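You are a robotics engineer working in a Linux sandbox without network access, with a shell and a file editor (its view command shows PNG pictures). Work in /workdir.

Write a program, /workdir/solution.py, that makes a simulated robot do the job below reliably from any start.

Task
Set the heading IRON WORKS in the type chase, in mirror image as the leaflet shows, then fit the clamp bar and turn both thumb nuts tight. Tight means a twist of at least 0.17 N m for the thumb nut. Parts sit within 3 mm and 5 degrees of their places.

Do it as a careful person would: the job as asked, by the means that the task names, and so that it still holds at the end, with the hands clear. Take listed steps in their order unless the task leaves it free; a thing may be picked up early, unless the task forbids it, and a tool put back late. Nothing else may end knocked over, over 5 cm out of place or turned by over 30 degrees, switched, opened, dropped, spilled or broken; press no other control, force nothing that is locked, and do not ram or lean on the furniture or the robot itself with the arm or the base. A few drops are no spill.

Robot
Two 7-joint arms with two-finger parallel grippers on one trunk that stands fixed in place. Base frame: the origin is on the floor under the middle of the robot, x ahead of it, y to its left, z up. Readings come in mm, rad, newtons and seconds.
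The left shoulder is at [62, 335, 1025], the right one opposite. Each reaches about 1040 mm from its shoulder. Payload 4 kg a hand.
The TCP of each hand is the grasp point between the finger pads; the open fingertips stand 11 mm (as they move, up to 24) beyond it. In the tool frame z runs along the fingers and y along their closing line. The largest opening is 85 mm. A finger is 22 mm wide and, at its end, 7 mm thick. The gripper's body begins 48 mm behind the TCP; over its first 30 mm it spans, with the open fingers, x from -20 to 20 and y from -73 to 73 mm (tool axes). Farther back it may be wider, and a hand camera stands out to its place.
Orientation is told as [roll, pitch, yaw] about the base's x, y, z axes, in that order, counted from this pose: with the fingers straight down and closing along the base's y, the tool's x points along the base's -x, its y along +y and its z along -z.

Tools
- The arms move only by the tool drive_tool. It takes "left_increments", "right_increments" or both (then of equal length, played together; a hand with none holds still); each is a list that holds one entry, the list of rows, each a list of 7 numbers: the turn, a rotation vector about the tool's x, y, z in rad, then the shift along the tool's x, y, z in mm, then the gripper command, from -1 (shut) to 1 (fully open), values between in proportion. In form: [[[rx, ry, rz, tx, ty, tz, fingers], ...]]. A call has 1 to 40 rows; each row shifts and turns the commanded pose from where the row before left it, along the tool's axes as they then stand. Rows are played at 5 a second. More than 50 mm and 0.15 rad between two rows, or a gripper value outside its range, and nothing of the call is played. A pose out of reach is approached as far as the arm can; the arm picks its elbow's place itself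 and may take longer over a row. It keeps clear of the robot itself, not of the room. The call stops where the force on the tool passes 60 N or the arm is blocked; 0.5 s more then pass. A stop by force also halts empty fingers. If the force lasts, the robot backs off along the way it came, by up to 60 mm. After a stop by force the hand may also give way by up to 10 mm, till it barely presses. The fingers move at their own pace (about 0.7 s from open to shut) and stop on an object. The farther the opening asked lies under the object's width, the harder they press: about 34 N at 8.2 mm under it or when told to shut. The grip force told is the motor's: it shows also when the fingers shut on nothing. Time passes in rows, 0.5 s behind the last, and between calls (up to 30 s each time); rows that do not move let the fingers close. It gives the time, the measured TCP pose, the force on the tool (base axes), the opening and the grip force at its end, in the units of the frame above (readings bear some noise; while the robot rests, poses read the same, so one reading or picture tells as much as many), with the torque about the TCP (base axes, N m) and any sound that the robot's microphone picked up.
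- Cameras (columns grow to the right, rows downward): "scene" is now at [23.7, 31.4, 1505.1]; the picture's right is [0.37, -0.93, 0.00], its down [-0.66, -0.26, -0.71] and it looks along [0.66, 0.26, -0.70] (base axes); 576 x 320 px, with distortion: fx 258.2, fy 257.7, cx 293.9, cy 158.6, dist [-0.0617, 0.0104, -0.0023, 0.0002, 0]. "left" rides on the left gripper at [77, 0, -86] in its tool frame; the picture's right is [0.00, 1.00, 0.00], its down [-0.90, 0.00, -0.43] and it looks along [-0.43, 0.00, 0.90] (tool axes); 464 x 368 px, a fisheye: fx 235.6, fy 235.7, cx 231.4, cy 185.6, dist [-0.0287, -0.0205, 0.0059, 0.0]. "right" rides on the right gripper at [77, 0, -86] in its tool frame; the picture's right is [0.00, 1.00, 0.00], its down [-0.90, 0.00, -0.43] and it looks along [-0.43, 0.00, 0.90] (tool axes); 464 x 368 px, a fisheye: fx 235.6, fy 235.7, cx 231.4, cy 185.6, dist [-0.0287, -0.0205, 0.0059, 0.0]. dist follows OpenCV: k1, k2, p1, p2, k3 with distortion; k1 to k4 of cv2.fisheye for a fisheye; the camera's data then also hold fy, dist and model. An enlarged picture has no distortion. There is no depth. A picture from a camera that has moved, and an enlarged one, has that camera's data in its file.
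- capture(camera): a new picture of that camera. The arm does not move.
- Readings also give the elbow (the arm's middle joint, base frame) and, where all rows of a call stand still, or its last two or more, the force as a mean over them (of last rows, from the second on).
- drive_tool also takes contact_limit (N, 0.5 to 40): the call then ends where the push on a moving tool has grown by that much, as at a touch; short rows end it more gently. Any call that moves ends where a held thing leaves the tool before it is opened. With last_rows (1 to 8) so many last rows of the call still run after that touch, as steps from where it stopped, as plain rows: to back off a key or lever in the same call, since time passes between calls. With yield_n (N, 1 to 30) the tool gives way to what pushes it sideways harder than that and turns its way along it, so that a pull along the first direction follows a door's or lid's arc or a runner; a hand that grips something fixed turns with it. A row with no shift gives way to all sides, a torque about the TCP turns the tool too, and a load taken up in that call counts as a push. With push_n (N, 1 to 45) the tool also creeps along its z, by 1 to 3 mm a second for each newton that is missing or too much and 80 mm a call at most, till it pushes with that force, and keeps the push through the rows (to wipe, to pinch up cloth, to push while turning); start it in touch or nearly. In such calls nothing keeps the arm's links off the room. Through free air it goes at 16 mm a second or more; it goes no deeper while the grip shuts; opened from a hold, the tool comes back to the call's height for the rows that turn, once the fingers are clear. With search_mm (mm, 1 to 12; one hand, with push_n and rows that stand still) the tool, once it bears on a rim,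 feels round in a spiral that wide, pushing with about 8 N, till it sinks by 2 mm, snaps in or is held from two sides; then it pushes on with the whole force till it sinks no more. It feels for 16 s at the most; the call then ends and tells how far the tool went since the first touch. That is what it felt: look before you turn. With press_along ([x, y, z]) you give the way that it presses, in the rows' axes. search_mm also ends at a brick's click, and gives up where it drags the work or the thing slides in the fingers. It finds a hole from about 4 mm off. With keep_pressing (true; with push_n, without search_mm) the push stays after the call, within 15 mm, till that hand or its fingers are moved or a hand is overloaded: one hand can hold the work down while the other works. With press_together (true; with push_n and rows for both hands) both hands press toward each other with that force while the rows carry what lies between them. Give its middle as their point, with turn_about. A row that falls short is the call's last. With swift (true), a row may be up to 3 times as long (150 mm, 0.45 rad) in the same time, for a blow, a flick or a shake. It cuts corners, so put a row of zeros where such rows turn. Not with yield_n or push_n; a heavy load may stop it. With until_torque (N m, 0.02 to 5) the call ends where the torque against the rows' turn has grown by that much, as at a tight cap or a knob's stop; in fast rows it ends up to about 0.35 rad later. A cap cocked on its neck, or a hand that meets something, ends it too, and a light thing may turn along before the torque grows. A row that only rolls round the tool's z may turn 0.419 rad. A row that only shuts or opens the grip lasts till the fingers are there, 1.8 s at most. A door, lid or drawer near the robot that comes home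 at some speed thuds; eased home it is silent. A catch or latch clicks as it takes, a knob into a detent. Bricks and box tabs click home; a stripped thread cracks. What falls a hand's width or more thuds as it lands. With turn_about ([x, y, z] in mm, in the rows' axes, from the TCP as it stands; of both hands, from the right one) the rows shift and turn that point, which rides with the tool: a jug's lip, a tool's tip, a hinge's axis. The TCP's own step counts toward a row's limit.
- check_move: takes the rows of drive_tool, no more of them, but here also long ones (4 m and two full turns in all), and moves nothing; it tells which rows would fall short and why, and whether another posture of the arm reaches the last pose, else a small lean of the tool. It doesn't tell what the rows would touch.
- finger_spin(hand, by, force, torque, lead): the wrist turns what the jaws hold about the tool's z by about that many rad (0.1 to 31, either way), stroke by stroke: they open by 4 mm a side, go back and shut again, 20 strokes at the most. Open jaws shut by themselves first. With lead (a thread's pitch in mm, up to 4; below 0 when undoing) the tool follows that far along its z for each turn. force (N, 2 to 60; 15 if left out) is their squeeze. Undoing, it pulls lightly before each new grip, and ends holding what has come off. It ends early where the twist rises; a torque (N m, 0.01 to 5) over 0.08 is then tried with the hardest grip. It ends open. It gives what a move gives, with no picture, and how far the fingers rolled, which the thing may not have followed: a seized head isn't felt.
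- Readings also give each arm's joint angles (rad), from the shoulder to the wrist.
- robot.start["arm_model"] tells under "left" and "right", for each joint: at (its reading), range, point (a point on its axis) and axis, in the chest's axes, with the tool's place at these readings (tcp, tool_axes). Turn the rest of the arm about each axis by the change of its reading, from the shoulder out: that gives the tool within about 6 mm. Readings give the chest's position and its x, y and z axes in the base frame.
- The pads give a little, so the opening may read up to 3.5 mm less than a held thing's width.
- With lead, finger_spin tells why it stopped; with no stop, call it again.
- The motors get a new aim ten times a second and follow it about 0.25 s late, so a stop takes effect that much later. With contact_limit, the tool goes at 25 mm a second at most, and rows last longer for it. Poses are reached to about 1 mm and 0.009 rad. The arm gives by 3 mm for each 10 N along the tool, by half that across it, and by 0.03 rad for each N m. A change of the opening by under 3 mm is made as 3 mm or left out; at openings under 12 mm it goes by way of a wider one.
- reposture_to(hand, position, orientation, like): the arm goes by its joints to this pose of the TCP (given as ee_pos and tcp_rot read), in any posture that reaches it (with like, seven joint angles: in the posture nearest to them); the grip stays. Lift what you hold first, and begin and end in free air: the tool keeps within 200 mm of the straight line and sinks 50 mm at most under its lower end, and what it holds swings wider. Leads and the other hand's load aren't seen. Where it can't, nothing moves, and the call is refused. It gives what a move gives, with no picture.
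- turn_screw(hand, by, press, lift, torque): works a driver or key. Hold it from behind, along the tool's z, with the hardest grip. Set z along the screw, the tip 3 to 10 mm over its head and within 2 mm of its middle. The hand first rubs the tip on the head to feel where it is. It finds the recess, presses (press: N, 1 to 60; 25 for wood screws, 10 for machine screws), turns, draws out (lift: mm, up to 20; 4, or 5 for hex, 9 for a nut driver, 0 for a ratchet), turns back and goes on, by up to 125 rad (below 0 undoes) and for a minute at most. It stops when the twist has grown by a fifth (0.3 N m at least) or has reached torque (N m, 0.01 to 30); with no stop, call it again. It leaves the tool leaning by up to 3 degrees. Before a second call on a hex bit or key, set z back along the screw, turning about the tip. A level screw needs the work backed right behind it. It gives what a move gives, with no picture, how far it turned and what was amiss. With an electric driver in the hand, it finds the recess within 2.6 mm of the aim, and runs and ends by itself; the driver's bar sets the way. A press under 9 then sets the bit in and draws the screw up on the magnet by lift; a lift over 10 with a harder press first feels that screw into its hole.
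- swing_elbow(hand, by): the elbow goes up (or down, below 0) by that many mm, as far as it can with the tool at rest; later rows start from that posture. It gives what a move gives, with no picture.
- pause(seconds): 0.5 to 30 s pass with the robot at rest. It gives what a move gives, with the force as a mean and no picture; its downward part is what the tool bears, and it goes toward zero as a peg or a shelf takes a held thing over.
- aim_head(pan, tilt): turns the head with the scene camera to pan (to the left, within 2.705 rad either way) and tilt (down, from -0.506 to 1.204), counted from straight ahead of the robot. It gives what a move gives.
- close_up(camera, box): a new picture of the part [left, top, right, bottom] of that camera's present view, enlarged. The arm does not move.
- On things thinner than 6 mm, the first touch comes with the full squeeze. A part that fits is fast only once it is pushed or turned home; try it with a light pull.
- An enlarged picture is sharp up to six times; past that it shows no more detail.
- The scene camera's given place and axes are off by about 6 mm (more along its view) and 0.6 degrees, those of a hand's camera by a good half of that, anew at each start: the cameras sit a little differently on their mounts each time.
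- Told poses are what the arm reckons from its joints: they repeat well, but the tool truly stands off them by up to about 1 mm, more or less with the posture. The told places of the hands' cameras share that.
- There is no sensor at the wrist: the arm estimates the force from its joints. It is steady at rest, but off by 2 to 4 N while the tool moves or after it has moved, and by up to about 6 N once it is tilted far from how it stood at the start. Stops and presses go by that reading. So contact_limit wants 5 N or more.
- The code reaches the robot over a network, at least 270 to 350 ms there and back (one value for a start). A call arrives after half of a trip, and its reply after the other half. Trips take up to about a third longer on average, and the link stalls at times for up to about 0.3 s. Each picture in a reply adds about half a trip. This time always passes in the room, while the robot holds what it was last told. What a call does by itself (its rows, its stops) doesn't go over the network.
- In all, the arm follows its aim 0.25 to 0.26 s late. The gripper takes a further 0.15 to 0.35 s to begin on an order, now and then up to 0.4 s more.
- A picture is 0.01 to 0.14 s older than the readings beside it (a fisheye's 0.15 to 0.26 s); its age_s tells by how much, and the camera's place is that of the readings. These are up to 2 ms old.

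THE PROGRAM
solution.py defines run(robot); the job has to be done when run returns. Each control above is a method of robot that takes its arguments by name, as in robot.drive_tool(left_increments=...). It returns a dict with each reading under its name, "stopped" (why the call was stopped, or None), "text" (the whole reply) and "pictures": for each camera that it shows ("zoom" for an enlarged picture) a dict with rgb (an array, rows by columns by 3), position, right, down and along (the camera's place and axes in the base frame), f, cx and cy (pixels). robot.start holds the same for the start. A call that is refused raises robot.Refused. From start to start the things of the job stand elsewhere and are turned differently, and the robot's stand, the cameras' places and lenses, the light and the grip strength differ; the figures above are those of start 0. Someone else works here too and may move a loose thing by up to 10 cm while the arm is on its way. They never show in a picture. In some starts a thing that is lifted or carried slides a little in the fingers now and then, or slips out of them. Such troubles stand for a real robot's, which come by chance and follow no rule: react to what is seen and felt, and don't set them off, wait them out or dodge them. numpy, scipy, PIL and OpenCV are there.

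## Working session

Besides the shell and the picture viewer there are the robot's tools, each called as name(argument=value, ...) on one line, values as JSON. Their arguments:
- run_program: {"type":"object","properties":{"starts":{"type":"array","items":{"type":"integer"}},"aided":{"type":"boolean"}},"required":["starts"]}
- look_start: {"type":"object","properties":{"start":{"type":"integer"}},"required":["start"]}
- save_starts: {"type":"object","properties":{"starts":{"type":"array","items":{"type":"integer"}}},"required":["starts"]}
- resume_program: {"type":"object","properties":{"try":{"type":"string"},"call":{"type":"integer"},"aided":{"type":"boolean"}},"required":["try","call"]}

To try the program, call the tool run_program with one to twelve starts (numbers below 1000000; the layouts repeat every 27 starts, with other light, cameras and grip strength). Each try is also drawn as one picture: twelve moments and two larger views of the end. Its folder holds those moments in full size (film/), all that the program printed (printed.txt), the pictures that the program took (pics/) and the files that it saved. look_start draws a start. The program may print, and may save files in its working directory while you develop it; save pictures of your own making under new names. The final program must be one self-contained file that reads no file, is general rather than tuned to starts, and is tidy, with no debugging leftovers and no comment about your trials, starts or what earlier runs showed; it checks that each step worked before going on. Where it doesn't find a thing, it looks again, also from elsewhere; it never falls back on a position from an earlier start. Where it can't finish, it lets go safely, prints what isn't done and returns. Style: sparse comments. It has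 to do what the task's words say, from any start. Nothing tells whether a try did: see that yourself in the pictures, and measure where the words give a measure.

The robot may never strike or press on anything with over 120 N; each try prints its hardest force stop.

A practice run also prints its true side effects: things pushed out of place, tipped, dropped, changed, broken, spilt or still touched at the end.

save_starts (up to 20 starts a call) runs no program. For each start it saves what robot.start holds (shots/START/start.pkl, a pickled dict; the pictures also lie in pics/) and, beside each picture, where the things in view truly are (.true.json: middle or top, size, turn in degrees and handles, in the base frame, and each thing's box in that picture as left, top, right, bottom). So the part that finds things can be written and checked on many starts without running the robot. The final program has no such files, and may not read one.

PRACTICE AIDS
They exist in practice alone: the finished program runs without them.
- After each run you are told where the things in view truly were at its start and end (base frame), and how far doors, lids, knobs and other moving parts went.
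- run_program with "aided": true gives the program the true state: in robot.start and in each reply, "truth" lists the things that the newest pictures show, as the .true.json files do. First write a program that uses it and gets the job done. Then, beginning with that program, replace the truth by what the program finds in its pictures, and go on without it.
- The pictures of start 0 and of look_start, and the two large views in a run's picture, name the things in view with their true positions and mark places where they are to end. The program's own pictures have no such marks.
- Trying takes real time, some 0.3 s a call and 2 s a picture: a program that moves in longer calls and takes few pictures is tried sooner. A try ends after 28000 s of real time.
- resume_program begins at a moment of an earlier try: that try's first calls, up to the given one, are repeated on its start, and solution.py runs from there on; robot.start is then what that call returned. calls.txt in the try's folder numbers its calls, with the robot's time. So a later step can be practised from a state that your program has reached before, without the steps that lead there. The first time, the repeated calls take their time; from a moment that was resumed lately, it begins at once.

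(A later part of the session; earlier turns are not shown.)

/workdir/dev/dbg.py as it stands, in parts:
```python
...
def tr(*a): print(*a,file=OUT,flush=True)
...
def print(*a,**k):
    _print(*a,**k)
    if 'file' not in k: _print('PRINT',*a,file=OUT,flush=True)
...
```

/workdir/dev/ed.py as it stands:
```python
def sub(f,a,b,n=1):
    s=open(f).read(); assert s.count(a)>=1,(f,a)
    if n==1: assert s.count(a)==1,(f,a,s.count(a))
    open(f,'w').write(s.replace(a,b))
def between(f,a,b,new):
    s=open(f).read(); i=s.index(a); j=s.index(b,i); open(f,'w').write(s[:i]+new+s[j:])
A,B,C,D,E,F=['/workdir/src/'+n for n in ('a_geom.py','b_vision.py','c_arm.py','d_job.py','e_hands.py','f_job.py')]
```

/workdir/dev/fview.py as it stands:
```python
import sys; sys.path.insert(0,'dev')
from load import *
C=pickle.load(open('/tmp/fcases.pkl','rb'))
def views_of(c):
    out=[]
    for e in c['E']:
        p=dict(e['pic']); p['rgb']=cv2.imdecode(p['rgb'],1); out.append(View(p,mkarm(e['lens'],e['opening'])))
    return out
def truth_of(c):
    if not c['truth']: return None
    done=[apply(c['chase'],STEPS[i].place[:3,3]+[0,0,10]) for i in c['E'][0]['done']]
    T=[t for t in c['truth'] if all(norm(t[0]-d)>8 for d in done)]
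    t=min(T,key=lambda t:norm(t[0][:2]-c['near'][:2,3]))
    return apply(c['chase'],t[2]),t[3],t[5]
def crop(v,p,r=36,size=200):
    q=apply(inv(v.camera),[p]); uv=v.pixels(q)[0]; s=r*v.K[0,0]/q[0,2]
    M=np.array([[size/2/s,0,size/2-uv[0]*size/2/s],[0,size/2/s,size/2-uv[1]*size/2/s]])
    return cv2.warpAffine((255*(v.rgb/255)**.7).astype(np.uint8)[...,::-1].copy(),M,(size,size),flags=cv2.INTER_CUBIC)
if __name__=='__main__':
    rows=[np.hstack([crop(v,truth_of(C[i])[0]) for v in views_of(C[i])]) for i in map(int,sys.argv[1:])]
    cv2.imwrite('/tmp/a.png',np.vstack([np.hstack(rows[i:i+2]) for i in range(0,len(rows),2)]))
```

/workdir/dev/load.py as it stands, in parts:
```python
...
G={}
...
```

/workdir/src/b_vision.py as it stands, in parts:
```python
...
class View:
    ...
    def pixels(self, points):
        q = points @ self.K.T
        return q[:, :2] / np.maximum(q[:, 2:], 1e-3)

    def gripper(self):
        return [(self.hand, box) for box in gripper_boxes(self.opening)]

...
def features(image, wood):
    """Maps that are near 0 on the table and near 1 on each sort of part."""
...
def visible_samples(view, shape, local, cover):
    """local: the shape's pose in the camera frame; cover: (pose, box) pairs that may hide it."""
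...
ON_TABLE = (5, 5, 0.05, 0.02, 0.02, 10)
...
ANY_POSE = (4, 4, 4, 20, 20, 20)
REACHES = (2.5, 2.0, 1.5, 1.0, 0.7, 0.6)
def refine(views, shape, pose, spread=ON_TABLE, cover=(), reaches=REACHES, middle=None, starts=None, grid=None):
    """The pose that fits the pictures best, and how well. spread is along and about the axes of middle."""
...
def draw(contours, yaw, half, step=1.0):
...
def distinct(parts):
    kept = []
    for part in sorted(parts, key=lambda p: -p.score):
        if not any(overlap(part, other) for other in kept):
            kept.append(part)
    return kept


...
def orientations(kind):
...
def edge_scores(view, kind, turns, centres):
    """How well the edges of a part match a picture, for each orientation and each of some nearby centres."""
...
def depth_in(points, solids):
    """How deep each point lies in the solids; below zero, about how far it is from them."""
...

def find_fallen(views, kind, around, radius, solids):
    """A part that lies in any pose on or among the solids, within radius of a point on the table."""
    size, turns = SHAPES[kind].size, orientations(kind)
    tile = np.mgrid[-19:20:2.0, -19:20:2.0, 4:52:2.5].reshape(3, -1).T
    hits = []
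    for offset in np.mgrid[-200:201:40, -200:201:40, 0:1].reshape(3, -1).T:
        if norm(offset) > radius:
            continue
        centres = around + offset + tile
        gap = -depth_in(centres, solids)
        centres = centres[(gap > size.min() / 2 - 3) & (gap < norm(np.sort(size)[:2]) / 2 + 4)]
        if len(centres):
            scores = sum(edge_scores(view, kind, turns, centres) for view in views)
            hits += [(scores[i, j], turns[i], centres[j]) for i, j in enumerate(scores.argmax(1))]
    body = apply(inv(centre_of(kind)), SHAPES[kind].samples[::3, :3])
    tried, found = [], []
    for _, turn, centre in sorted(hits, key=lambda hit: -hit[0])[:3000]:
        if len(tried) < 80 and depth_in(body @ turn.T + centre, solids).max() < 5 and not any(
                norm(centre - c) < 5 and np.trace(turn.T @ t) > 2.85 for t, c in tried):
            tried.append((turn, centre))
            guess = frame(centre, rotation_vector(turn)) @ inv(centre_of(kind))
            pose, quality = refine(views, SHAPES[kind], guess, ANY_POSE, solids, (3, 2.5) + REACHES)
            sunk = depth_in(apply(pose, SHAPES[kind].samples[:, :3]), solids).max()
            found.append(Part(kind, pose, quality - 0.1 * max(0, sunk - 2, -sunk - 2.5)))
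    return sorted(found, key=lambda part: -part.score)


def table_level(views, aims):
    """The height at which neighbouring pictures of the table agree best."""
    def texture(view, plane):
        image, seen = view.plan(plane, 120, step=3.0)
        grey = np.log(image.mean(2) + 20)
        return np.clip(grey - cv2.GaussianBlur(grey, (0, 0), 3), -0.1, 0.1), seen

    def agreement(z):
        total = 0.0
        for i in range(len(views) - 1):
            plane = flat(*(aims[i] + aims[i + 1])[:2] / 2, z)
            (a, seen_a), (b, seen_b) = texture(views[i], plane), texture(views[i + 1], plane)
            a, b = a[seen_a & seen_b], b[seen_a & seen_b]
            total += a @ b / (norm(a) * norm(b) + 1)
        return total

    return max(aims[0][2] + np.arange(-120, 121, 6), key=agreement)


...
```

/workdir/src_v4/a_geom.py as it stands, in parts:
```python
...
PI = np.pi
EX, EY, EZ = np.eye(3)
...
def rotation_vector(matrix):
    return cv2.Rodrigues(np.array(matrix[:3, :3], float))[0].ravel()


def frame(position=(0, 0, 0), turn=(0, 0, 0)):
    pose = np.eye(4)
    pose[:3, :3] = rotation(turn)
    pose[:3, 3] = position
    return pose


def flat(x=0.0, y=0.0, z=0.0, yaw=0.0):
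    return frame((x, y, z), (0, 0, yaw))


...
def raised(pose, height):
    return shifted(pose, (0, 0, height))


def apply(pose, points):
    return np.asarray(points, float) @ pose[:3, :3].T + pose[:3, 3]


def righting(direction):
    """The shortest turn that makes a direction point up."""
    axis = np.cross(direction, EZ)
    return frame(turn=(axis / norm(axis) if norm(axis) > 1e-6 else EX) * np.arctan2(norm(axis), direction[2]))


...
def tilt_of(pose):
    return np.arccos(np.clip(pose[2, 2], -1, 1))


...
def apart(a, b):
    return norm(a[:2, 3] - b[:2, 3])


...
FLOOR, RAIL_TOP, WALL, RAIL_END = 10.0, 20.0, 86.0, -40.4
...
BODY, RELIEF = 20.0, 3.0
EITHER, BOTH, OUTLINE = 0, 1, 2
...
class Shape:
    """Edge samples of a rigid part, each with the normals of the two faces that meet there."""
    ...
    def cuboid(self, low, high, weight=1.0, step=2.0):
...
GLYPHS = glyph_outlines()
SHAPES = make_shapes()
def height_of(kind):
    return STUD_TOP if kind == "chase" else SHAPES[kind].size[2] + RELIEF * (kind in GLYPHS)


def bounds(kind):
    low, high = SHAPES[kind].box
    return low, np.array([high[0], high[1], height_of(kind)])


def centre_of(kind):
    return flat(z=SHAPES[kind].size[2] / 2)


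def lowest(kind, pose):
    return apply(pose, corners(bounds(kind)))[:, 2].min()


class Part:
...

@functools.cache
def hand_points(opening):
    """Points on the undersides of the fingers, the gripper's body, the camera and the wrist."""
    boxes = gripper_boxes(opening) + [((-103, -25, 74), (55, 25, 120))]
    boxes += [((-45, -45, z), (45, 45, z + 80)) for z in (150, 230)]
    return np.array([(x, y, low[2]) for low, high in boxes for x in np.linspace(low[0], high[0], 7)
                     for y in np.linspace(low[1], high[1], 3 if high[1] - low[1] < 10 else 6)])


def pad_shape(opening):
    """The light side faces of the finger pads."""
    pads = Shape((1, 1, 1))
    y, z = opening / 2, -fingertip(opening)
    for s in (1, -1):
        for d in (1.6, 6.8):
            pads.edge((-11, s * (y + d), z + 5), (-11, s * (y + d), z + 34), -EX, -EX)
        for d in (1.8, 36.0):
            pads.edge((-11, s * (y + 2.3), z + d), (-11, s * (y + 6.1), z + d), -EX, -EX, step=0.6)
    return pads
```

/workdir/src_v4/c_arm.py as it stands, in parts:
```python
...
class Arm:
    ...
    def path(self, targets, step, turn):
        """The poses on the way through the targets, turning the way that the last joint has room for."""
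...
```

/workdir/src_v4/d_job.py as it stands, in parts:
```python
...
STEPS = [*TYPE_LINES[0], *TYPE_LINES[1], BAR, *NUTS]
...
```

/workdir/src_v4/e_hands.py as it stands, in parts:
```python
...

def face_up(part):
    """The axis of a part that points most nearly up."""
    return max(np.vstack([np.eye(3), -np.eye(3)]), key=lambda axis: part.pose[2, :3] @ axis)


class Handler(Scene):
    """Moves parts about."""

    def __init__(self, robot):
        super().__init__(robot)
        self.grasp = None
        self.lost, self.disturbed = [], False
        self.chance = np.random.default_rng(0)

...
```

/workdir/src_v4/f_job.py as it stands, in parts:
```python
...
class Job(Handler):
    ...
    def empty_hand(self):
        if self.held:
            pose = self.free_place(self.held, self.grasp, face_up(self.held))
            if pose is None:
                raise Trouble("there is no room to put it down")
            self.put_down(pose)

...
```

View /tmp/a.png

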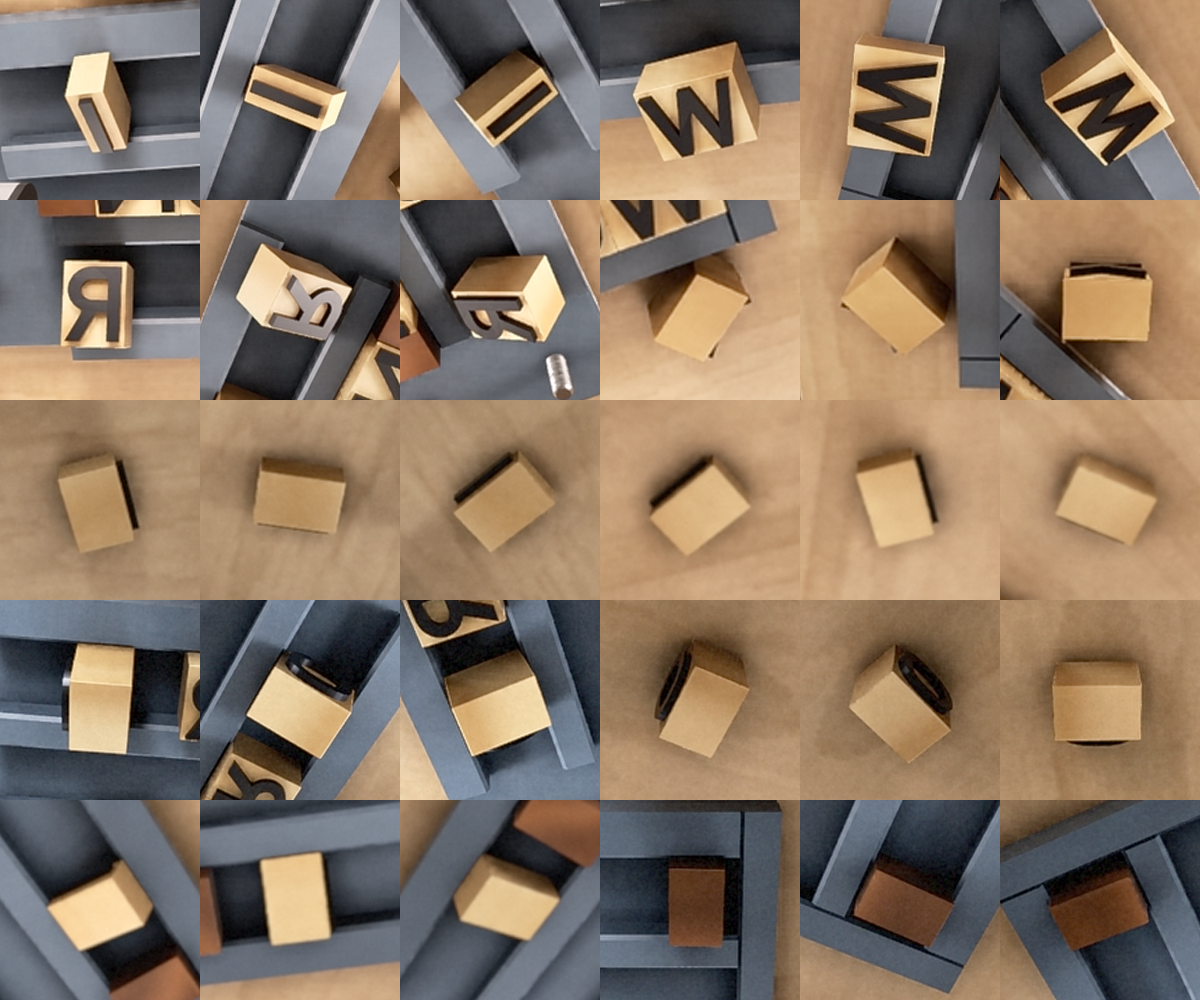

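```bash
cd /workdir && python - <<'E'
import sys; sys.path.insert(0,'dev')
from ed import *
between(B,'def find_fallen','def table_level','''@functools.cache
def skin(kind):
    """Samples of a part's faces, weighted 1 where these are black or grey and 0 where they are of a warm colour."""
    shape = Shape(SHAPES[kind].size)
    box, = shape.solids = SHAPES[kind].solids
    glyph = draw(GLYPHS.get(kind, []), 0, 55)
    rows = [[*s[:2], BODY + RELIEF / 2, *EX, *s[9:12], *s[9:12], BOTH, 1] for s in SHAPES[kind].samples
            if s[12] == OUTLINE]
    for k, side in itertools.product(range(3), (0, 1)):
        normal = np.eye(3)[k] * (2 * side - 1)
        ranges = [np.arange(low + 1.5, high - 1, 2) for low, high in zip(*box)]
        ranges[k] = [box[side][k]]
        for x, y, z in itertools.product(*ranges):
            ink = glyph[round(y) + 55, round(x) + 55] if normal[2] > 0 else 0
            if not 0 < ink < 0.9:
                rows.append([x, y, z + RELIEF * ink, *EX, *normal, *normal, BOTH, ink > 0 or kind == "bar"])
    shape.samples = np.array(rows)
    return shape


def wrong_colour(views, kind, pose, cover):
    """The share of a part's visible surface that does not show its colour."""
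    wrong, total = 0.0, 10.0
    for view in views:
        local = inv(view.camera) @ pose
        s = visible_samples(view, skin(kind), local, view.gripper() + cover)
        u, v = np.rint(view.pixels(apply(local, s[:, :3]))).astype(int).T
        grey = np.clip(features(view.smooth[v, u], view.wood)["cold"] / 0.3 - 1.5, 0, 1)
        eye = inv(local)[:3, 3]
        area = abs(s[:, 6:9] @ eye) / norm(eye)
        wrong, total = wrong + area @ abs(grey - s[:, 13]), total + area.sum()
    return wrong / total


def face_up(pose):
    """The axis of a pose that points most nearly up."""
    return max(np.vstack([np.eye(3), -np.eye(3)]), key=lambda axis: pose[2, :3] @ axis)


def laid_flat(kind, pose, levels):
    """A part that lies nearly flat, laid on the nearest of some levels; else None."""
    up, centre = pose[:3, :3] @ face_up(pose), apply(pose @ centre_of(kind), (0, 0, 0))
    pose = frame(centre) @ righting(up) @ frame(-centre) @ pose
    lift = min(np.array(levels) - lowest(kind, pose), key=abs)
    return raised(pose, lift) if up[2] > 0.95 and abs(lift) < 5 else None


def likely_poses(views, kind, around, radius, solids):
    size, turns = SHAPES[kind].size, orientations(kind)
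    tile = np.mgrid[-19:20:2.0, -19:20:2.0, 4:52:2.5].reshape(3, -1).T
    hits = []
    for offset in np.mgrid[-200:201:40, -200:201:40, 0:1].reshape(3, -1).T:
        if norm(offset) > radius:
            continue
        centres = around + offset + tile
        gap = -depth_in(centres, solids)
        centres = centres[(gap > size.min() / 2 - 3) & (gap < norm(np.sort(size)[:2]) / 2 + 4)]
        if len(centres):
            scores = sum(edge_scores(view, kind, turns, centres) for view in views)
            hits += [(scores[i, j], turns[i], centres[j]) for i, j in enumerate(scores.argmax(1))]
    body = apply(inv(centre_of(kind)), SHAPES[kind].samples[::3, :3])
    tried = []
    for _, turn, centre in sorted(hits, key=lambda hit: -hit[0])[:3000]:
        if len(tried) < 80 and depth_in(body @ turn.T + centre, solids).max() < 5 and not any(
                norm(centre - c) < 5 and np.trace(turn.T @ t) > 2.85 for t, c in tried):
            tried.append((turn, centre))
    return [frame(centre, rotation_vector(turn)) @ inv(centre_of(kind)) for turn, centre in tried]


def find_fallen(views, kind, around, radius, solids):
    """The poses, best first, in which a part may lie among the solids within radius of a point on the table."""
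    shape, middle = SHAPES[kind], centre_of(kind)

    def fitted(guess, spread, reaches, bonus=0.0):
        pose, quality = refine(views, shape, guess, spread, solids, reaches, frame((guess @ middle)[:3, 3]))
        sunk = depth_in(apply(pose, shape.samples[:, :3]), solids).max()
        misfit = 0.1 * max(0, sunk - 2, -sunk - 2.5) + wrong_colour(views, kind, pose, solids)
        return Part(kind, pose, quality + bonus - misfit)

    def best(parts, n):
        return sorted(parts, key=lambda part: -part.score)[:n]

    found = best([fitted(guess, ANY_POSE, (3, 2.5) + REACHES)
                  for guess in likely_poses(views, kind, around, radius, solids)], 4)
    # The edges of a box say little about which of its faces is which.
    flips = [frame(turn=PI * axis) for axis in np.eye(3) if kind in GLYPHS]
    found += [fitted(part.pose @ middle @ flip @ inv(middle), ANY_POSE, REACHES) for part in found for flip in flips]
    lying = [laid_flat(kind, part.pose, around[2] + np.array([0, FLOOR, RAIL_TOP])) for part in best(found, 8)]
    return best(found + [fitted(pose, ON_TABLE, REACHES, 0.12) for pose in lying if pose is not None], 10)


''')
between(E,'def face_up','class Handler','')
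sub(E,'face_up(part)','face_up(part.pose)',0)
sub(F,'face_up(self.held)','face_up(self.held.pose)')
E
cat > dev/ffall.py <<'E'
import sys; sys.path.insert(0,'dev')
from fview import *
def solids_of(c):
    e=c['E'][0]; near=c['near']; point=np.array([*near[:2,3],e['level']])
    obs=[Part(*q).solid for q in e['loose']]+[(c['chase'],b) for b in SHAPES['chase'].solids]+[(c['chase']@STEPS[i].place,bounds(STEPS[i].kind)) for i in e['done']]
    radius=round((np.tan(np.arctan(232/e['pic']['f']))*230-46)/25)*25
    radius={440:75,342:100,272:125,217:150}[min((440,342,272,217),key=lambda f:abs(f-e['pic']['f']))]
    return point,radius,[(flat(*point),((-500,-500,-50),(500,500,0)))]+[(p,b) for p,b in obs if apart(p,near)<radius+160]
import os
_lp=G['likely_poses']
for i in map(int,sys.argv[1:]):
    c=C[i]; V=views_of(c); point,radius,solids=solids_of(c); t=time.time()
    def lp(*a):
        f=f'/tmp/lp{i}.pkl'
        if not os.path.exists(f): pickle.dump(_lp(*a),open(f,'wb'))
        return pickle.load(open(f,'rb'))
    G['likely_poses']=lp
    R=find_fallen(V,c['kind'],point,radius,solids); tr=truth_of(c); p=R[0]
    mid=apply(p.pose,(0,0,height_of(p.kind)/2))
    other=next((q for q in R if norm(q.centre-p.centre)>4 or q.pose[:3,2]@p.pose[:3,2]<.9),None)
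    print(i,c['kind'],radius,'q %.2f col %.2f'%(p.score,wrong_colour(V,p.kind,p.pose,solids)),'up',p.pose[2,:3],'tilt %.0f'%np.degrees(tilt_of(p.pose)),'true',tr and (tr[2],(mid-tr[0]).round(1)),'next',other and round(other.score,2),'%.0fs'%(time.time()-t),flush=True)
E
rm -f /tmp/lp*.pkl; export OMP_NUM_THREADS=1 OPENBLAS_NUM_THREADS=1; (python dev/ffall.py 0 1 2 3 4 5 6 9 11 13 14 15 16 17 18 24 > /tmp/o1 2>&1 &  python dev/ffall.py 26 27 28 29 30 32 34 35 36 37 38 39 40 41 42 43 44 > /tmp/o2 2>&1; wait); cat /tmp/o1 /tmp/o2
```

```text
Still running in the background as job /tmp/bash_jobs.1000/03c9fce72e27 (pid 7196).
```

```bash
cat /tmp/o1 /tmp/o2
```

```text
0 nut 75 q 0.68 col 0.01 up [0.69 0.01 0.73] tilt 43 true None next 0.42 12s
1 I 75 q 0.67 col 0.14 up [ 0.    0.42 -0.91] tilt 155 true (24, array([-1.3,  0.7, -3.7])) next 0.62 15s
2 O 75 q 0.53 col 0.17 up [ 0.   -0.36  0.93] tilt 21 true (20, array([-2.2,  1.4, -0.3])) next 0.49 15s
3 N 75 q 0.48 col 0.23 up [ 0. -0.  1.] tilt 0 true (0, array([-2.5,  1. , -0.1])) next 0.37 16s
4 W 75 q 0.62 col 0.16 up [-0.    0.01 -1.  ] tilt 179 true (0, array([-1.8,  0.8, -3.8])) next 0.41 34s
5 O 75 q 0.60 col 0.16 up [-0.01  0.02 -1.  ] tilt 179 true (0, array([-1.4,  1.5, -3.6])) next 0.55 21s
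6 O 100 q 0.61 col 0.10 up [ 0.02 -0.01 -1.  ] tilt 179 true (0, array([-1.1,  1.8, -3.6])) next 0.51 32s
9 O 125 q 0.68 col 0.03 up [ 0.01  0.03 -1.  ] tilt 178 true (0, array([-1.2,  1.8, -3.6])) next 0.51 42s
11 O 150 q 0.72 col 0.00 up [ 0.02 -0.03 -1.  ] tilt 178 true (0, array([-1.2,  2.1, -3.4])) next 0.62 66s
13 O 150 q 0.68 col 0.01 up [-0.02  0.02 -1.  ] tilt 178 true (0, array([-0.5,  1.7, -3.9])) next None 69s
14 R 75 q 0.47 col 0.27 up [ 0.01 -0.52 -0.85] tilt 149 true (31, array([-3.7,  1.1, -2.7])) next 0.45 22s
15 K 75 q 0.19 col 0.35 up [-0.86  0.34 -0.38] tilt 113 true (90, array([86. , 30.2, 33.1])) next 0.19 21s
16 K 100 q 0.67 col 0.01 up [-0. -0. -1.] tilt 180 true (90, array([-1.2,  0.9, -0.2])) next 0.58 40s
17 bar 75 q 0.44 col 0.32 up [-0.57 -0.    0.82] tilt 35 true (35, array([-2.4,  0.8, -0.7])) next 0.27 40s
18 bar 100 q 0.34 col 0.31 up [-0.57  0.    0.82] tilt 35 true (35, array([-2.4,  0.9, -0.6])) next 0.09 74s
26 I 75 q 0.59 col 0.03 up [ 0.99  0.01 -0.11] tilt 96 true (90, array([-1.9,  0.3, -0.3])) next None 16s
27 I 75 q 0.69 col 0.08 up [-1.  0. -0.] tilt 90 true (90, array([-0.8, -0.5,  0.3])) next None 14s
28 I 75 q 0.67 col 0.08 up [ 1. -0. -0.] tilt 90 true (90, array([-1. ,  0.3,  0.3])) next None 14s
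29 I 75 q 0.63 col 0.08 up [-1.   0.  -0.1] tilt 95 true (90, array([-1.4,  0.2, -0.7])) next 0.47 12s
30 I 75 q 0.70 col 0.08 up [ 1. -0. -0.] tilt 90 true (90, array([-1.2,  0.1,  0.2])) next None 11s
32 I 75 q 0.71 col 0.08 up [ 1. -0. -0.] tilt 90 true (90, array([-1.4,  0.5,  0.3])) next None 14s
34 I 75 q 0.54 col 0.13 up [0.98 0.02 0.2 ] tilt 78 true (90, array([-2.1,  3.9,  0.8])) next 0.52 13s
35 spacer 75 q 0.68 col 0.08 up [-1.  0.  0.] tilt 90 true (90, array([0.9, 1. , 0.1])) next 0.68 11s
36 I 75 q 0.69 col 0.14 up [ 0.   -0.46  0.89] tilt 28 true (28, array([1.7, 0.9, 0.3])) next 0.57 15s
37 O 75 q 0.58 col 0.07 up [-0.98 -0.18 -0.06] tilt 93 true (90, array([1.4, 0.6, 0.6])) next 0.5 23s
38 O 75 q 0.37 col 0.15 up [-1.  0.  0.] tilt 90 true (90, array([ 0.6, -4. ,  0.3])) next 0.28 17s
39 N 75 q 0.53 col 0.26 up [-0.   -0.56  0.83] tilt 34 true (33, array([ 1.9,  0.7, -0.3])) next 0.33 17s
40 spacer 75 q 0.74 col 0.03 up [-0.  1. -0.] tilt 90 true (90, array([1.5, 0.4, 0.3])) next 0.74 13s
41 spacer 75 q 0.75 col 0.03 up [ 0.  1. -0.] tilt 90 true (90, array([-0.7,  1.2,  0.1])) next 0.75 10s
42 I 75 q 0.46 col 0.05 up [ 0.93  0.32 -0.16] tilt 99 true (90, array([-0.9,  1.2,  0.6])) next 0.33 14s
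43 I 75 q 0.53 col 0.07 up [ 0.97 -0.01 -0.24] tilt 104 true (90, array([-0.9,  1. ,  1. ])) next None 17s
44 I 75 q 0.51 col 0.07 up [-0.99  0.02 -0.14] tilt 98 true (90, array([-0.5,  1.1,  0.6])) next 0.42 12s
```

```bash
kill -- -$(cat /tmp/bash_jobs.1000/03c9fce72e27/pid); cd /workdir && cat > /tmp/v.py <<'E'
import sys; sys.path.insert(0,'dev')
from fview import *
rows=[]
for i in (4,3,16,43,38,14):
    c=C[i]; r=[]
    for v in views_of(c)[1:]:
        p=truth_of(c)[0]; r.append(crop(v,p,30)); m=features(v.smooth,v.wood)
        for k in (np.clip(m['cold'],0,1),np.clip((m['ink']+.3)/1.35,0,1)):
            v.rgb=np.dstack([k**(1/.7)*255]*3); r.append(crop(v,p,30))
    rows.append(np.hstack(r))
cv2.imwrite('/tmp/a.png',np.vstack(rows))
E
python /tmp/v.py
```

```text
(no output)
```

View /tmp/a.png

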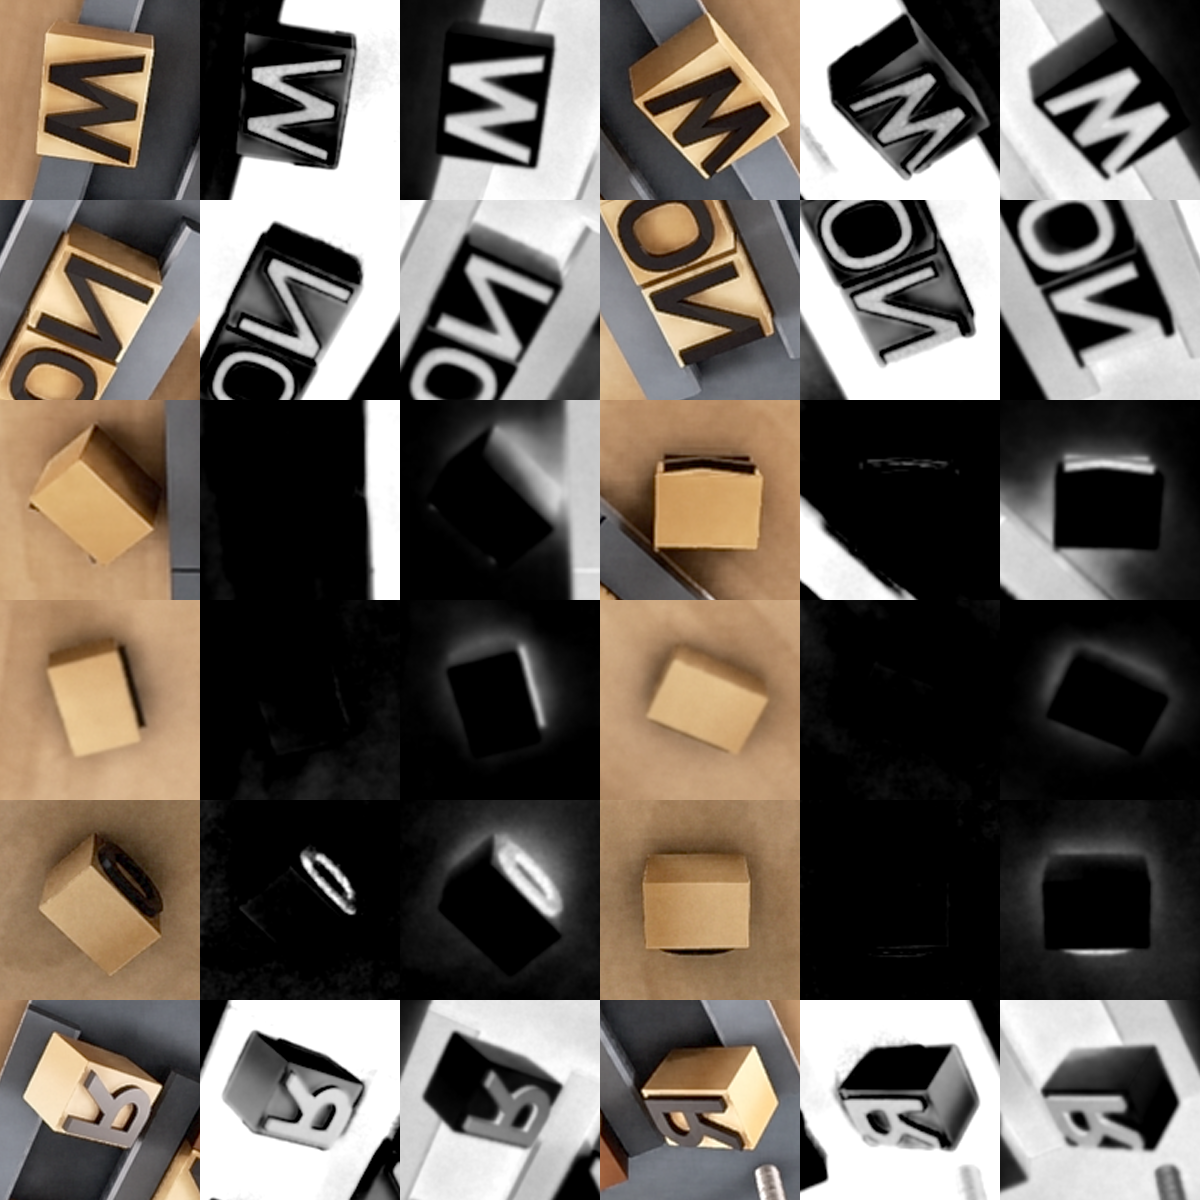

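```bash
cd /workdir && python - <<'E'
import sys; sys.path.insert(0,'dev')
from ed import *
between(B,'def wrong_colour','def face_up','''def likeness(views, kind, pose, cover):
    """How well pictures bear out a part's pose: by its body's edges, its colour and the ink of its letter."""
    areas, darks, inks = [], [], []
    for view in views:
        local = inv(view.camera) @ pose
        s = visible_samples(view, skin(kind), local, view.gripper() + cover)
        u, v = np.rint(view.pixels(apply(local, s[:, :3]))).astype(int).T
        eye = inv(local)[:3, 3]
        areas += [*abs(s[:, 6:9] @ eye) / norm(eye)]
        darks += [*np.clip(features(view.smooth[v, u], view.wood)["ink"] / 0.6, 0, 1)]
        inks += [*s[:, 13]]
    area, dark, ink = np.array([areas, darks, inks])
    body = Shape(SHAPES[kind].size)
    body.cuboid(*skin(kind).solids[0])
    edges = refine(views, body if kind in GLYPHS else SHAPES[kind], pose, (0.1,) * 6, cover, (0.6,))[1]
    if kind not in GLYPHS:
        return edges - 0.5 * area @ abs(dark - ink) / (area.sum() + 1)
    blots = (area * (1 - ink)) @ np.maximum(2 * dark - 1, 0) / (area.sum() + 1)
    return edges - blots + 0.25 * np.tanh((area * ink) @ (dark - 0.4) / 15)


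''')
between(B,'def find_fallen','def table_level','''def find_fallen(views, kind, around, radius, solids):
    """The part as it most likely lies among the solids, within radius of a point on the table."""
    shape, middle = SHAPES[kind], centre_of(kind)
    table = (flat(*around), ((-500, -500, -50), (500, 500, 0)))
    cover = solids + [table]

    def fitted(guess, reaches=REACHES, level=False):
        spread = (5, 5, 1, 0.02, 0.02, 10) if level else ANY_POSE
        pose, _ = refine(views, shape, guess, spread, cover, reaches, frame((guess @ middle)[:3, 3]))
        points = apply(pose, shape.samples[:, :3])
        sunk = depth_in(points, cover).max()
        propped = solids and depth_in(points, solids).max() > -3
        stance = 0.05 if level else 0 if propped else -0.2
        return Part(kind, pose, likeness(views, kind, pose, cover) + stance - 0.1 * max(0, sunk - 2, -sunk - 2.5))

    def best(parts, n):
        return sorted(parts, key=lambda part: -part.score)[:n]

    found = [fitted(guess, (3, 2.5) + REACHES) for guess in likely_poses(views, kind, around, radius, cover)]
    # The edges of a box say little about which of its faces is which.
    swaps = [swap for swap in QUARTER_TURNS if kind in GLYPHS and norm(abs(swap[:3, :3] @ shape.size) - shape.size) < 9]
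    found += [fitted(part.pose @ middle @ swap @ inv(middle)) for part in distinct(found)[:2] for swap in swaps]
    lying = [laid_flat(kind, part.pose, around[2] + np.array([0, FLOOR, RAIL_TOP])) for part in best(found, 8)]
    return best(found + [fitted(pose, level=True) for pose in lying if pose is not None], 20)


''')
sub(B,'def face_up(pose):','''AXES = np.vstack([np.eye(3), -np.eye(3)])
QUARTER_TURNS = [flat(yaw=turn * PI / 2) @ righting(up) for up in AXES for turn in range(4)]


def face_up(pose):''')
sub(B,'max(np.vstack([np.eye(3), -np.eye(3)]), key','max(AXES, key')
sub('dev/ffall.py',"[(flat(*point),((-500,-500,-50),(500,500,0)))]+[","[")
sub('dev/ffall.py',"'q %.2f col %.2f'%(p.score,wrong_colour(V,p.kind,p.pose,solids))","'q %.2f'%p.score")
sub('dev/ffall.py',"other and round(other.score,2)","other and (round(float(other.score),2),round(np.degrees(tilt_of(other.pose))))")
E
export OMP_NUM_THREADS=1 OPENBLAS_NUM_THREADS=1; (timeout 550 python dev/ffall.py 0 1 2 3 4 5 6 9 11 13 14 15 16 17 18 > /tmp/o1 2>&1 &  timeout 550 python dev/ffall.py 26 27 28 29 30 32 34 35 36 37 38 39 40 41 42 43 44 > /tmp/o2 2>&1; wait); cat /tmp/o1 /tmp/o2
```

```text
0 nut 75 q 0.66 up [0.69 0.01 0.73] tilt 43 true None next (0.37, 9) 6s
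1 I 75 q 1.08 up [-0.   -0.42  0.91] tilt 25 true (24, array([-2.5,  0.6, -0.8])) next (0.7, 155) 6s
2 O 75 q 0.94 up [-0.    0.36  0.93] tilt 21 true (20, array([-2.2,  1.4, -0.3])) next (0.51, 158) 9s
3 N 75 q 0.92 up [0. 0. 1.] tilt 0 true (0, array([-2.5,  1. , -0.1])) next (0.46, 18) 9s
4 W 75 q 1.09 up [ 0. -0.  1.] tilt 0 true (0, array([-1.8,  0.9, -1.1])) next (0.53, 180) 9s
5 O 75 q 0.96 up [0. 0. 1.] tilt 0 true (0, array([-1.5,  1.5, -0.6])) next (0.51, 17) 9s
6 O 100 q 1.01 up [0. 0. 1.] tilt 0 true (0, array([-1.3,  1.7, -0.4])) next (0.46, 179) 9s
9 O 125 q 1.05 up [0. 0. 1.] tilt 0 true (0, array([-1.3,  1.7, -0.3])) next (0.5, 179) 9s
11 O 150 q 1.02 up [0. 0. 1.] tilt 0 true (0, array([-1.4,  1.8, -0.2])) next (0.55, 28) 9s
13 O 150 q 0.99 up [-0. -0.  1.] tilt 0 true (0, array([-1.1,  1.8,  0. ])) next None 9s
14 R 75 q 0.96 up [-0.01 -0.51  0.86] tilt 31 true (31, array([-2.1,  0.8,  0.1])) next (0.62, 149) 8s
15 K 75 q 0.27 up [-0.93 -0.28  0.23] tilt 77 true (90, array([ 94.9, 100.2,  22.8])) next (0.26, 17) 8s
16 K 100 q 1.09 up [-1.  0.  0.] tilt 90 true (90, array([ 1. ,  3. , -0.5])) next (1.01, 90) 9s
17 bar 75 q 0.41 up [-0.57 -0.    0.82] tilt 35 true (35, array([-2.4,  0.8, -0.7])) next (0.25, 20) 9s
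18 bar 100 q 0.29 up [-0.57  0.    0.82] tilt 35 true (35, array([-2.4,  0.9, -0.6])) next (0.19, 3) 9s
26 I 75 q 0.69 up [ 1.  0. -0.] tilt 90 true (90, array([-1.7,  0.6, -0.7])) next (0.58, 87) 7s
27 I 75 q 0.83 up [-1. -0. -0.] tilt 90 true (90, array([-0.7, -0.4,  0. ])) next (0.26, 18) 6s
28 I 75 q 0.93 up [-1.  0. -0.] tilt 90 true (90, array([-1. ,  0.7, -0.6])) next (0.13, 29) 6s
29 I 75 q 0.80 up [ 1.  0. -0.] tilt 90 true (90, array([-1.4, -0.2, -0.8])) next (0.22, 120) 6s
30 I 75 q 0.88 up [ 1. -0.  0.] tilt 90 true (90, array([-1.3,  0.5, -0.3])) next (0.22, 22) 6s
32 I 75 q 0.81 up [-1.  0. -0.] tilt 90 true (90, array([-1.4,  0.5, -0.2])) next (0.32, 124) 6s
34 I 75 q 0.82 up [ 1. -0. -0.] tilt 90 true (90, array([-1.3,  0. , -0.3])) next (0.25, 118) 6s
35 spacer 75 q 0.56 up [ 1. -0.  0.] tilt 90 true (90, array([ 0.9,  0.9, -0.5])) next (0.56, 90) 6s
36 I 75 q 1.06 up [-0.    0.47  0.88] tilt 28 true (28, array([1.7, 0.9, 0.3])) next (0.69, 152) 7s
37 O 75 q 0.83 up [-0.98 -0.18 -0.06] tilt 93 true (90, array([1.4, 0.6, 0.6])) next (0.77, 89) 9s
38 O 75 q 0.42 up [ 0.21 -0.03 -0.98] tilt 168 true (90, array([ 1.1, -3. ,  0.4])) next (0.29, 75) 7s
39 N 75 q 1.01 up [0.   0.55 0.83] tilt 34 true (33, array([ 1.9,  0.7, -0.3])) next (0.49, 147) 8s
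40 spacer 75 q 0.72 up [0. 1. 0.] tilt 90 true (90, array([ 1.5,  0.3, -1. ])) next (0.72, 90) 7s
41 spacer 75 q 0.61 up [0. 1. 0.] tilt 90 true (90, array([-0.7,  1.2, -0.6])) next (0.6, 90) 6s
42 I 75 q 0.76 up [0.95 0.32 0.01] tilt 89 true (90, array([-0.3,  1.4,  0.1])) next (0.73, 91) 6s
43 I 75 q 0.77 up [ 1. -0. -0.] tilt 90 true (90, array([-0.5,  1.5,  0. ])) next (0.3, 176) 7s
44 I 75 q 0.89 up [ 1. -0.  0.] tilt 90 true (90, array([-0.2,  1.4,  0. ])) next (0.26, 175) 6s
```

```bash
cd /workdir && cat >> dev/ffall.py <<'E'
    if os.environ.get('SHOW'):
        row=[]
        for q in (p,other or p):
            for v in V:
                m=tr[0]; im=crop(v,m,60 if q.kind=='bar' else 30); qq=apply(inv(v.camera),[m]); uv=v.pixels(qq)[0]; s=(60 if q.kind=='bar' else 30)*v.K[0,0]/qq[0,2]
                local=inv(v.camera)@q.pose
                for w in v.pixels(apply(local,visible_samples(v,q.shape,local,solids)[:,:3])): cv2.circle(im,tuple(int(a) for a in (w-uv)*100/s+100.5),1,(0,255,0),-1)
                row.append(im)
        ROWS=globals().get('ROWS',[])+[np.hstack(row)]; cv2.imwrite('/tmp/a.png',np.vstack(ROWS))
E
SHOW=1 python dev/ffall.py 16 38 17 42 37
```

```text
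16 K 100 q 1.09 up [-1.  0.  0.] tilt 90 true (90, array([ 1. ,  3. , -0.5])) next (1.01, 90) 8s
38 O 75 q 0.42 up [ 0.21 -0.03 -0.98] tilt 168 true (90, array([ 1.1, -3. ,  0.4])) next (0.29, 75) 7s
17 bar 75 q 0.41 up [-0.57 -0.    0.82] tilt 35 true (35, array([-2.4,  0.8, -0.7])) next (0.25, 20) 9s
42 I 75 q 0.76 up [0.95 0.32 0.01] tilt 89 true (90, array([-0.3,  1.4,  0.1])) next (0.73, 91) 6s
37 O 75 q 0.83 up [-0.98 -0.18 -0.06] tilt 93 true (90, array([1.4, 0.6, 0.6])) next (0.77, 89) 8s
```

View /tmp/a.png

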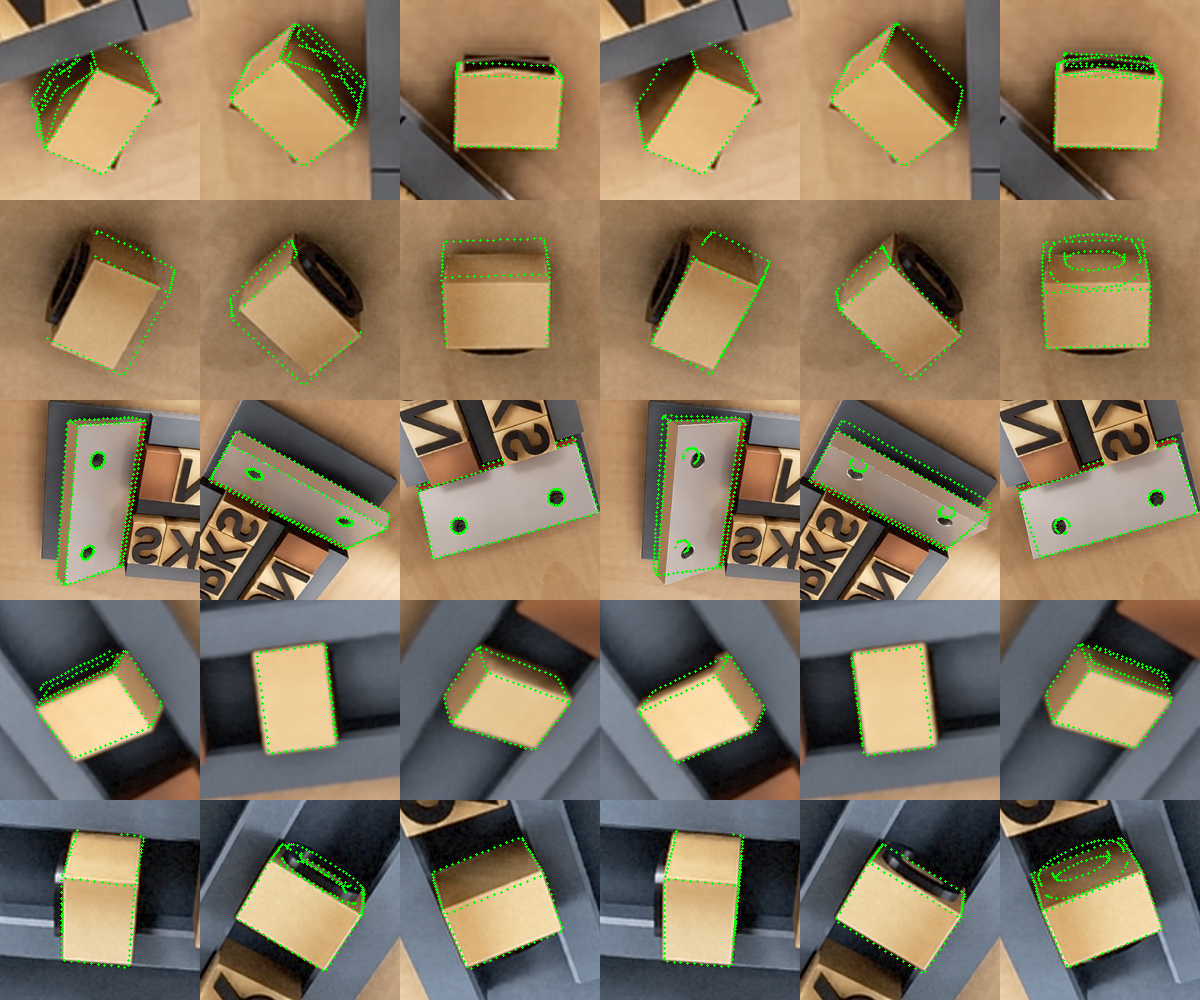

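```bash
cd /workdir && python - <<'E'
import sys; sys.path.insert(0,'dev')
from ed import *
between(B,'@functools.cache\ndef skin','AXES = ','''@functools.cache
def skin(letter):
    """Samples of a letter block's faces, weighted 1 where these are inked and else 0."""
    shape = Shape(SHAPES[letter].size)
    box, = shape.solids = SHAPES[letter].solids
    glyph = draw(GLYPHS[letter], 0, 20)
    rows = [[*s[:2], BODY + RELIEF / 2, *EX, *s[9:12], *s[9:12], BOTH, 1] for s in SHAPES[letter].samples
            if s[12] == OUTLINE]
    for k, side in itertools.product(range(3), (0, 1)):
        normal = np.eye(3)[k] * (2 * side - 1)
        ranges = [np.arange(low + 1.5, high - 1, 2) for low, high in zip(*box)]
        ranges[k] = [box[side][k]]
        for x, y, z in itertools.product(*ranges):
            ink = glyph[round(y) + 20, round(x) + 20] if normal[2] > 0 else 0
            if not 0 < ink < 0.9:
                rows.append([x, y, z + RELIEF * ink, *EX, *normal, *normal, BOTH, ink > 0])
    shape.samples = np.array(rows)
    return shape


def letter_likeness(views, letter, pose, cover):
    """How well pictures bear out a letter block's pose: by its body's edges, and by where it is dark."""
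    rows = []
    for view in views:
        local = inv(view.camera) @ pose
        s = visible_samples(view, skin(letter), local, view.gripper() + cover)
        u, v = np.rint(view.pixels(apply(local, s[:, :3]))).astype(int).T
        eye = inv(local)[:3, 3]
        rows.append([abs(s[:, 6:9] @ eye) / norm(eye), features(view.smooth[v, u], view.wood)["ink"], s[:, 13]])
    area, dark, inky = np.hstack(rows)
    bare, glyph = area * (1 - inky), area * inky
    body = Shape(SHAPES[letter].size)
    body.cuboid(*SHAPES[letter].solids[0])
    edges = refine(views, body, pose, (0.1,) * 6, cover, (0.6,))[1]
    return edges + 0.5 * glyph @ (dark - 0.25) / (glyph.sum() + 10) - bare @ np.clip(3 * dark - 1, 0, 1) / (bare.sum() + 1)


''')
between(B,'def find_fallen','def table_level','''def find_fallen(views, kind, around, radius, solids):
    """The part as it most likely lies among the solids, within radius of a point on the table."""
    shape, middle = SHAPES[kind], centre_of(kind)
    cover = solids + [(flat(*around), ((-500, -500, -50), (500, 500, 0)))]

    def fitted(guess, reaches=REACHES, level=False):
        spread = (5, 5, 1, 0.02, 0.02, 10) if level else ANY_POSE
        pose, quality = refine(views, shape, guess, spread, cover, reaches, frame((guess @ middle)[:3, 3]))
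        if kind in GLYPHS:
            quality = letter_likeness(views, kind, pose, cover)
        points = apply(pose, shape.samples[:, :3])
        sunk = depth_in(points, cover).max()
        stance = 0.05 if level else 0 if solids and depth_in(points, solids).max() > -3 else -0.2
        return Part(kind, pose, quality + stance - 0.1 * max(0, sunk - 2, -sunk - 2.5))

    def best(parts, n):
        return sorted(parts, key=lambda part: -part.score)[:n]

    found = best([fitted(guess, (3, 2.5) + REACHES) for guess in likely_poses(views, kind, around, radius, cover)], 5)
    # The edges of a box say little about which of its faces is which.
    swaps = [swap for swap in QUARTER_TURNS if norm(abs(swap[:3, :3] @ shape.size) - shape.size) < 9]
    for part, swap in itertools.product(list(found), swaps if kind in GLYPHS else [np.eye(4)]):
        pose = part.pose @ middle @ swap @ inv(middle)
        lying = laid_flat(kind, pose, around[2] + np.array([0, FLOOR, RAIL_TOP]))
        found += [fitted(pose)] + ([] if lying is None else [fitted(lying, level=True)])
    return best(found, 40)


''')
E
export OMP_NUM_THREADS=1 OPENBLAS_NUM_THREADS=1; (timeout 550 python dev/ffall.py 0 1 2 3 4 5 6 9 11 13 14 15 16 17 18 > /tmp/o1 2>&1 &  timeout 550 python dev/ffall.py 26 27 28 29 30 32 34 35 36 37 38 39 40 41 42 43 44 > /tmp/o2 2>&1; wait); cat /tmp/o1 /tmp/o2
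```

```text
0 nut 75 q 0.69 up [0.69 0.01 0.73] tilt 43 true None next (0.53, 92) 5s
1 I 75 q 0.97 up [-0.   -0.42  0.91] tilt 25 true (24, array([-2.5,  0.6, -0.8])) next (0.73, 155) 8s
2 O 75 q 0.83 up [-0.   -0.35  0.93] tilt 21 true (20, array([-2.2,  1.4, -0.3])) next (0.48, 158) 15s
3 N 75 q 0.86 up [0. 0. 1.] tilt 0 true (0, array([-2.5,  1. , -0.1])) next (0.37, 180) 13s
4 W 75 q 1.03 up [ 0. -0.  1.] tilt 0 true (0, array([-1.8,  0.9, -1.1])) next (0.54, 180) 16s
5 O 75 q 0.89 up [0. 0. 1.] tilt 0 true (0, array([-1.5,  1.5, -0.6])) next (0.51, 179) 15s
6 O 100 q 0.90 up [0. 0. 1.] tilt 0 true (0, array([-1.3,  1.7, -0.4])) next (0.48, 179) 15s
9 O 125 q 0.94 up [-0. -0.  1.] tilt 0 true (0, array([-1.3,  1.7, -0.3])) next (0.54, 179) 16s
11 O 150 q 0.91 up [-0.  0.  1.] tilt 0 true (0, array([-1.4,  1.9, -0.1])) next (0.6, 180) 18s
13 O 150 q 0.83 up [-0. -0.  1.] tilt 0 true (0, array([-1.1,  1.8,  0. ])) next (0.56, 179) 20s
14 R 75 q 0.82 up [-0.01 -0.51  0.86] tilt 31 true (31, array([-2.1,  0.8,  0.1])) next (0.65, 149) 10s
15 K 75 q 0.09 up [-0.93 -0.28  0.23] tilt 77 true (90, array([ 94.9, 100.2,  22.8])) next (0.08, 67) 10s
16 K 100 q 0.92 up [-1. -0.  0.] tilt 90 true (90, array([ 1. ,  3.1, -0.5])) next (0.9, 90) 16s
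17 bar 75 q 0.76 up [-0.57 -0.    0.82] tilt 35 true (35, array([-2.4,  0.8, -0.7])) next (0.58, 20) 8s
18 bar 100 q 0.65 up [-0.57  0.    0.82] tilt 35 true (35, array([-2.4,  0.9, -0.6])) next (0.4, 3) 8s
26 I 75 q 0.65 up [ 0.99  0.01 -0.11] tilt 96 true (90, array([-1.9,  0.3, -0.3])) next (0.55, 87) 9s
27 I 75 q 0.79 up [-1. -0. -0.] tilt 90 true (90, array([-0.7, -0.4, -0.1])) next (0.41, 90) 8s
28 I 75 q 0.88 up [ 1. -0. -0.] tilt 90 true (90, array([-1. ,  0.7, -0.6])) next (0.42, 90) 8s
29 I 75 q 0.76 up [ 1.  0. -0.] tilt 90 true (90, array([-1.4, -0.2, -0.8])) next (0.32, 90) 7s
30 I 75 q 0.83 up [ 1. -0.  0.] tilt 90 true (90, array([-1.3,  0.5, -0.3])) next (0.51, 90) 7s
32 I 75 q 0.78 up [ 1. -0. -0.] tilt 90 true (90, array([-1.4,  0.5, -0.2])) next (0.39, 90) 7s
34 I 75 q 0.78 up [ 1. -0. -0.] tilt 90 true (90, array([-1.3,  0. , -0.3])) next (0.43, 90) 7s
35 spacer 75 q 0.74 up [0. 0. 1.] tilt 0 true (90, array([ 0.9,  0.9, -0.5])) next (0.73, 90) 5s
36 I 75 q 1.02 up [ 0.   -0.46  0.89] tilt 28 true (28, array([1.7, 0.9, 0.3])) next (0.7, 152) 7s
37 O 75 q 0.82 up [-0.98 -0.18 -0.06] tilt 93 true (90, array([1.4, 0.6, 0.6])) next (0.67, 89) 12s
38 O 75 q 0.63 up [-1.  0. -0.] tilt 90 true (90, array([ 1.3,  1.2, -0.4])) next (0.42, 168) 12s
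39 N 75 q 1.00 up [0.   0.55 0.83] tilt 34 true (33, array([ 1.9,  0.7, -0.3])) next (0.5, 147) 10s
40 spacer 75 q 0.84 up [-0.  1. -0.] tilt 90 true (90, array([ 1.5,  0.3, -1. ])) next (0.84, 90) 6s
41 spacer 75 q 0.76 up [ 0.  1. -0.] tilt 90 true (90, array([-0.7,  1.2, -0.7])) next (0.76, 90) 6s
42 I 75 q 0.79 up [0.95 0.32 0.01] tilt 89 true (90, array([-0.3,  1.4,  0.1])) next (0.68, 91) 8s
43 I 75 q 0.71 up [-1.  0. -0.] tilt 90 true (90, array([-0.5,  1.5,  0. ])) next (0.48, 90) 9s
44 I 75 q 0.81 up [ 1. -0.  0.] tilt 90 true (90, array([-0.2,  1.4,  0. ])) next (0.5, 90) 9s
```

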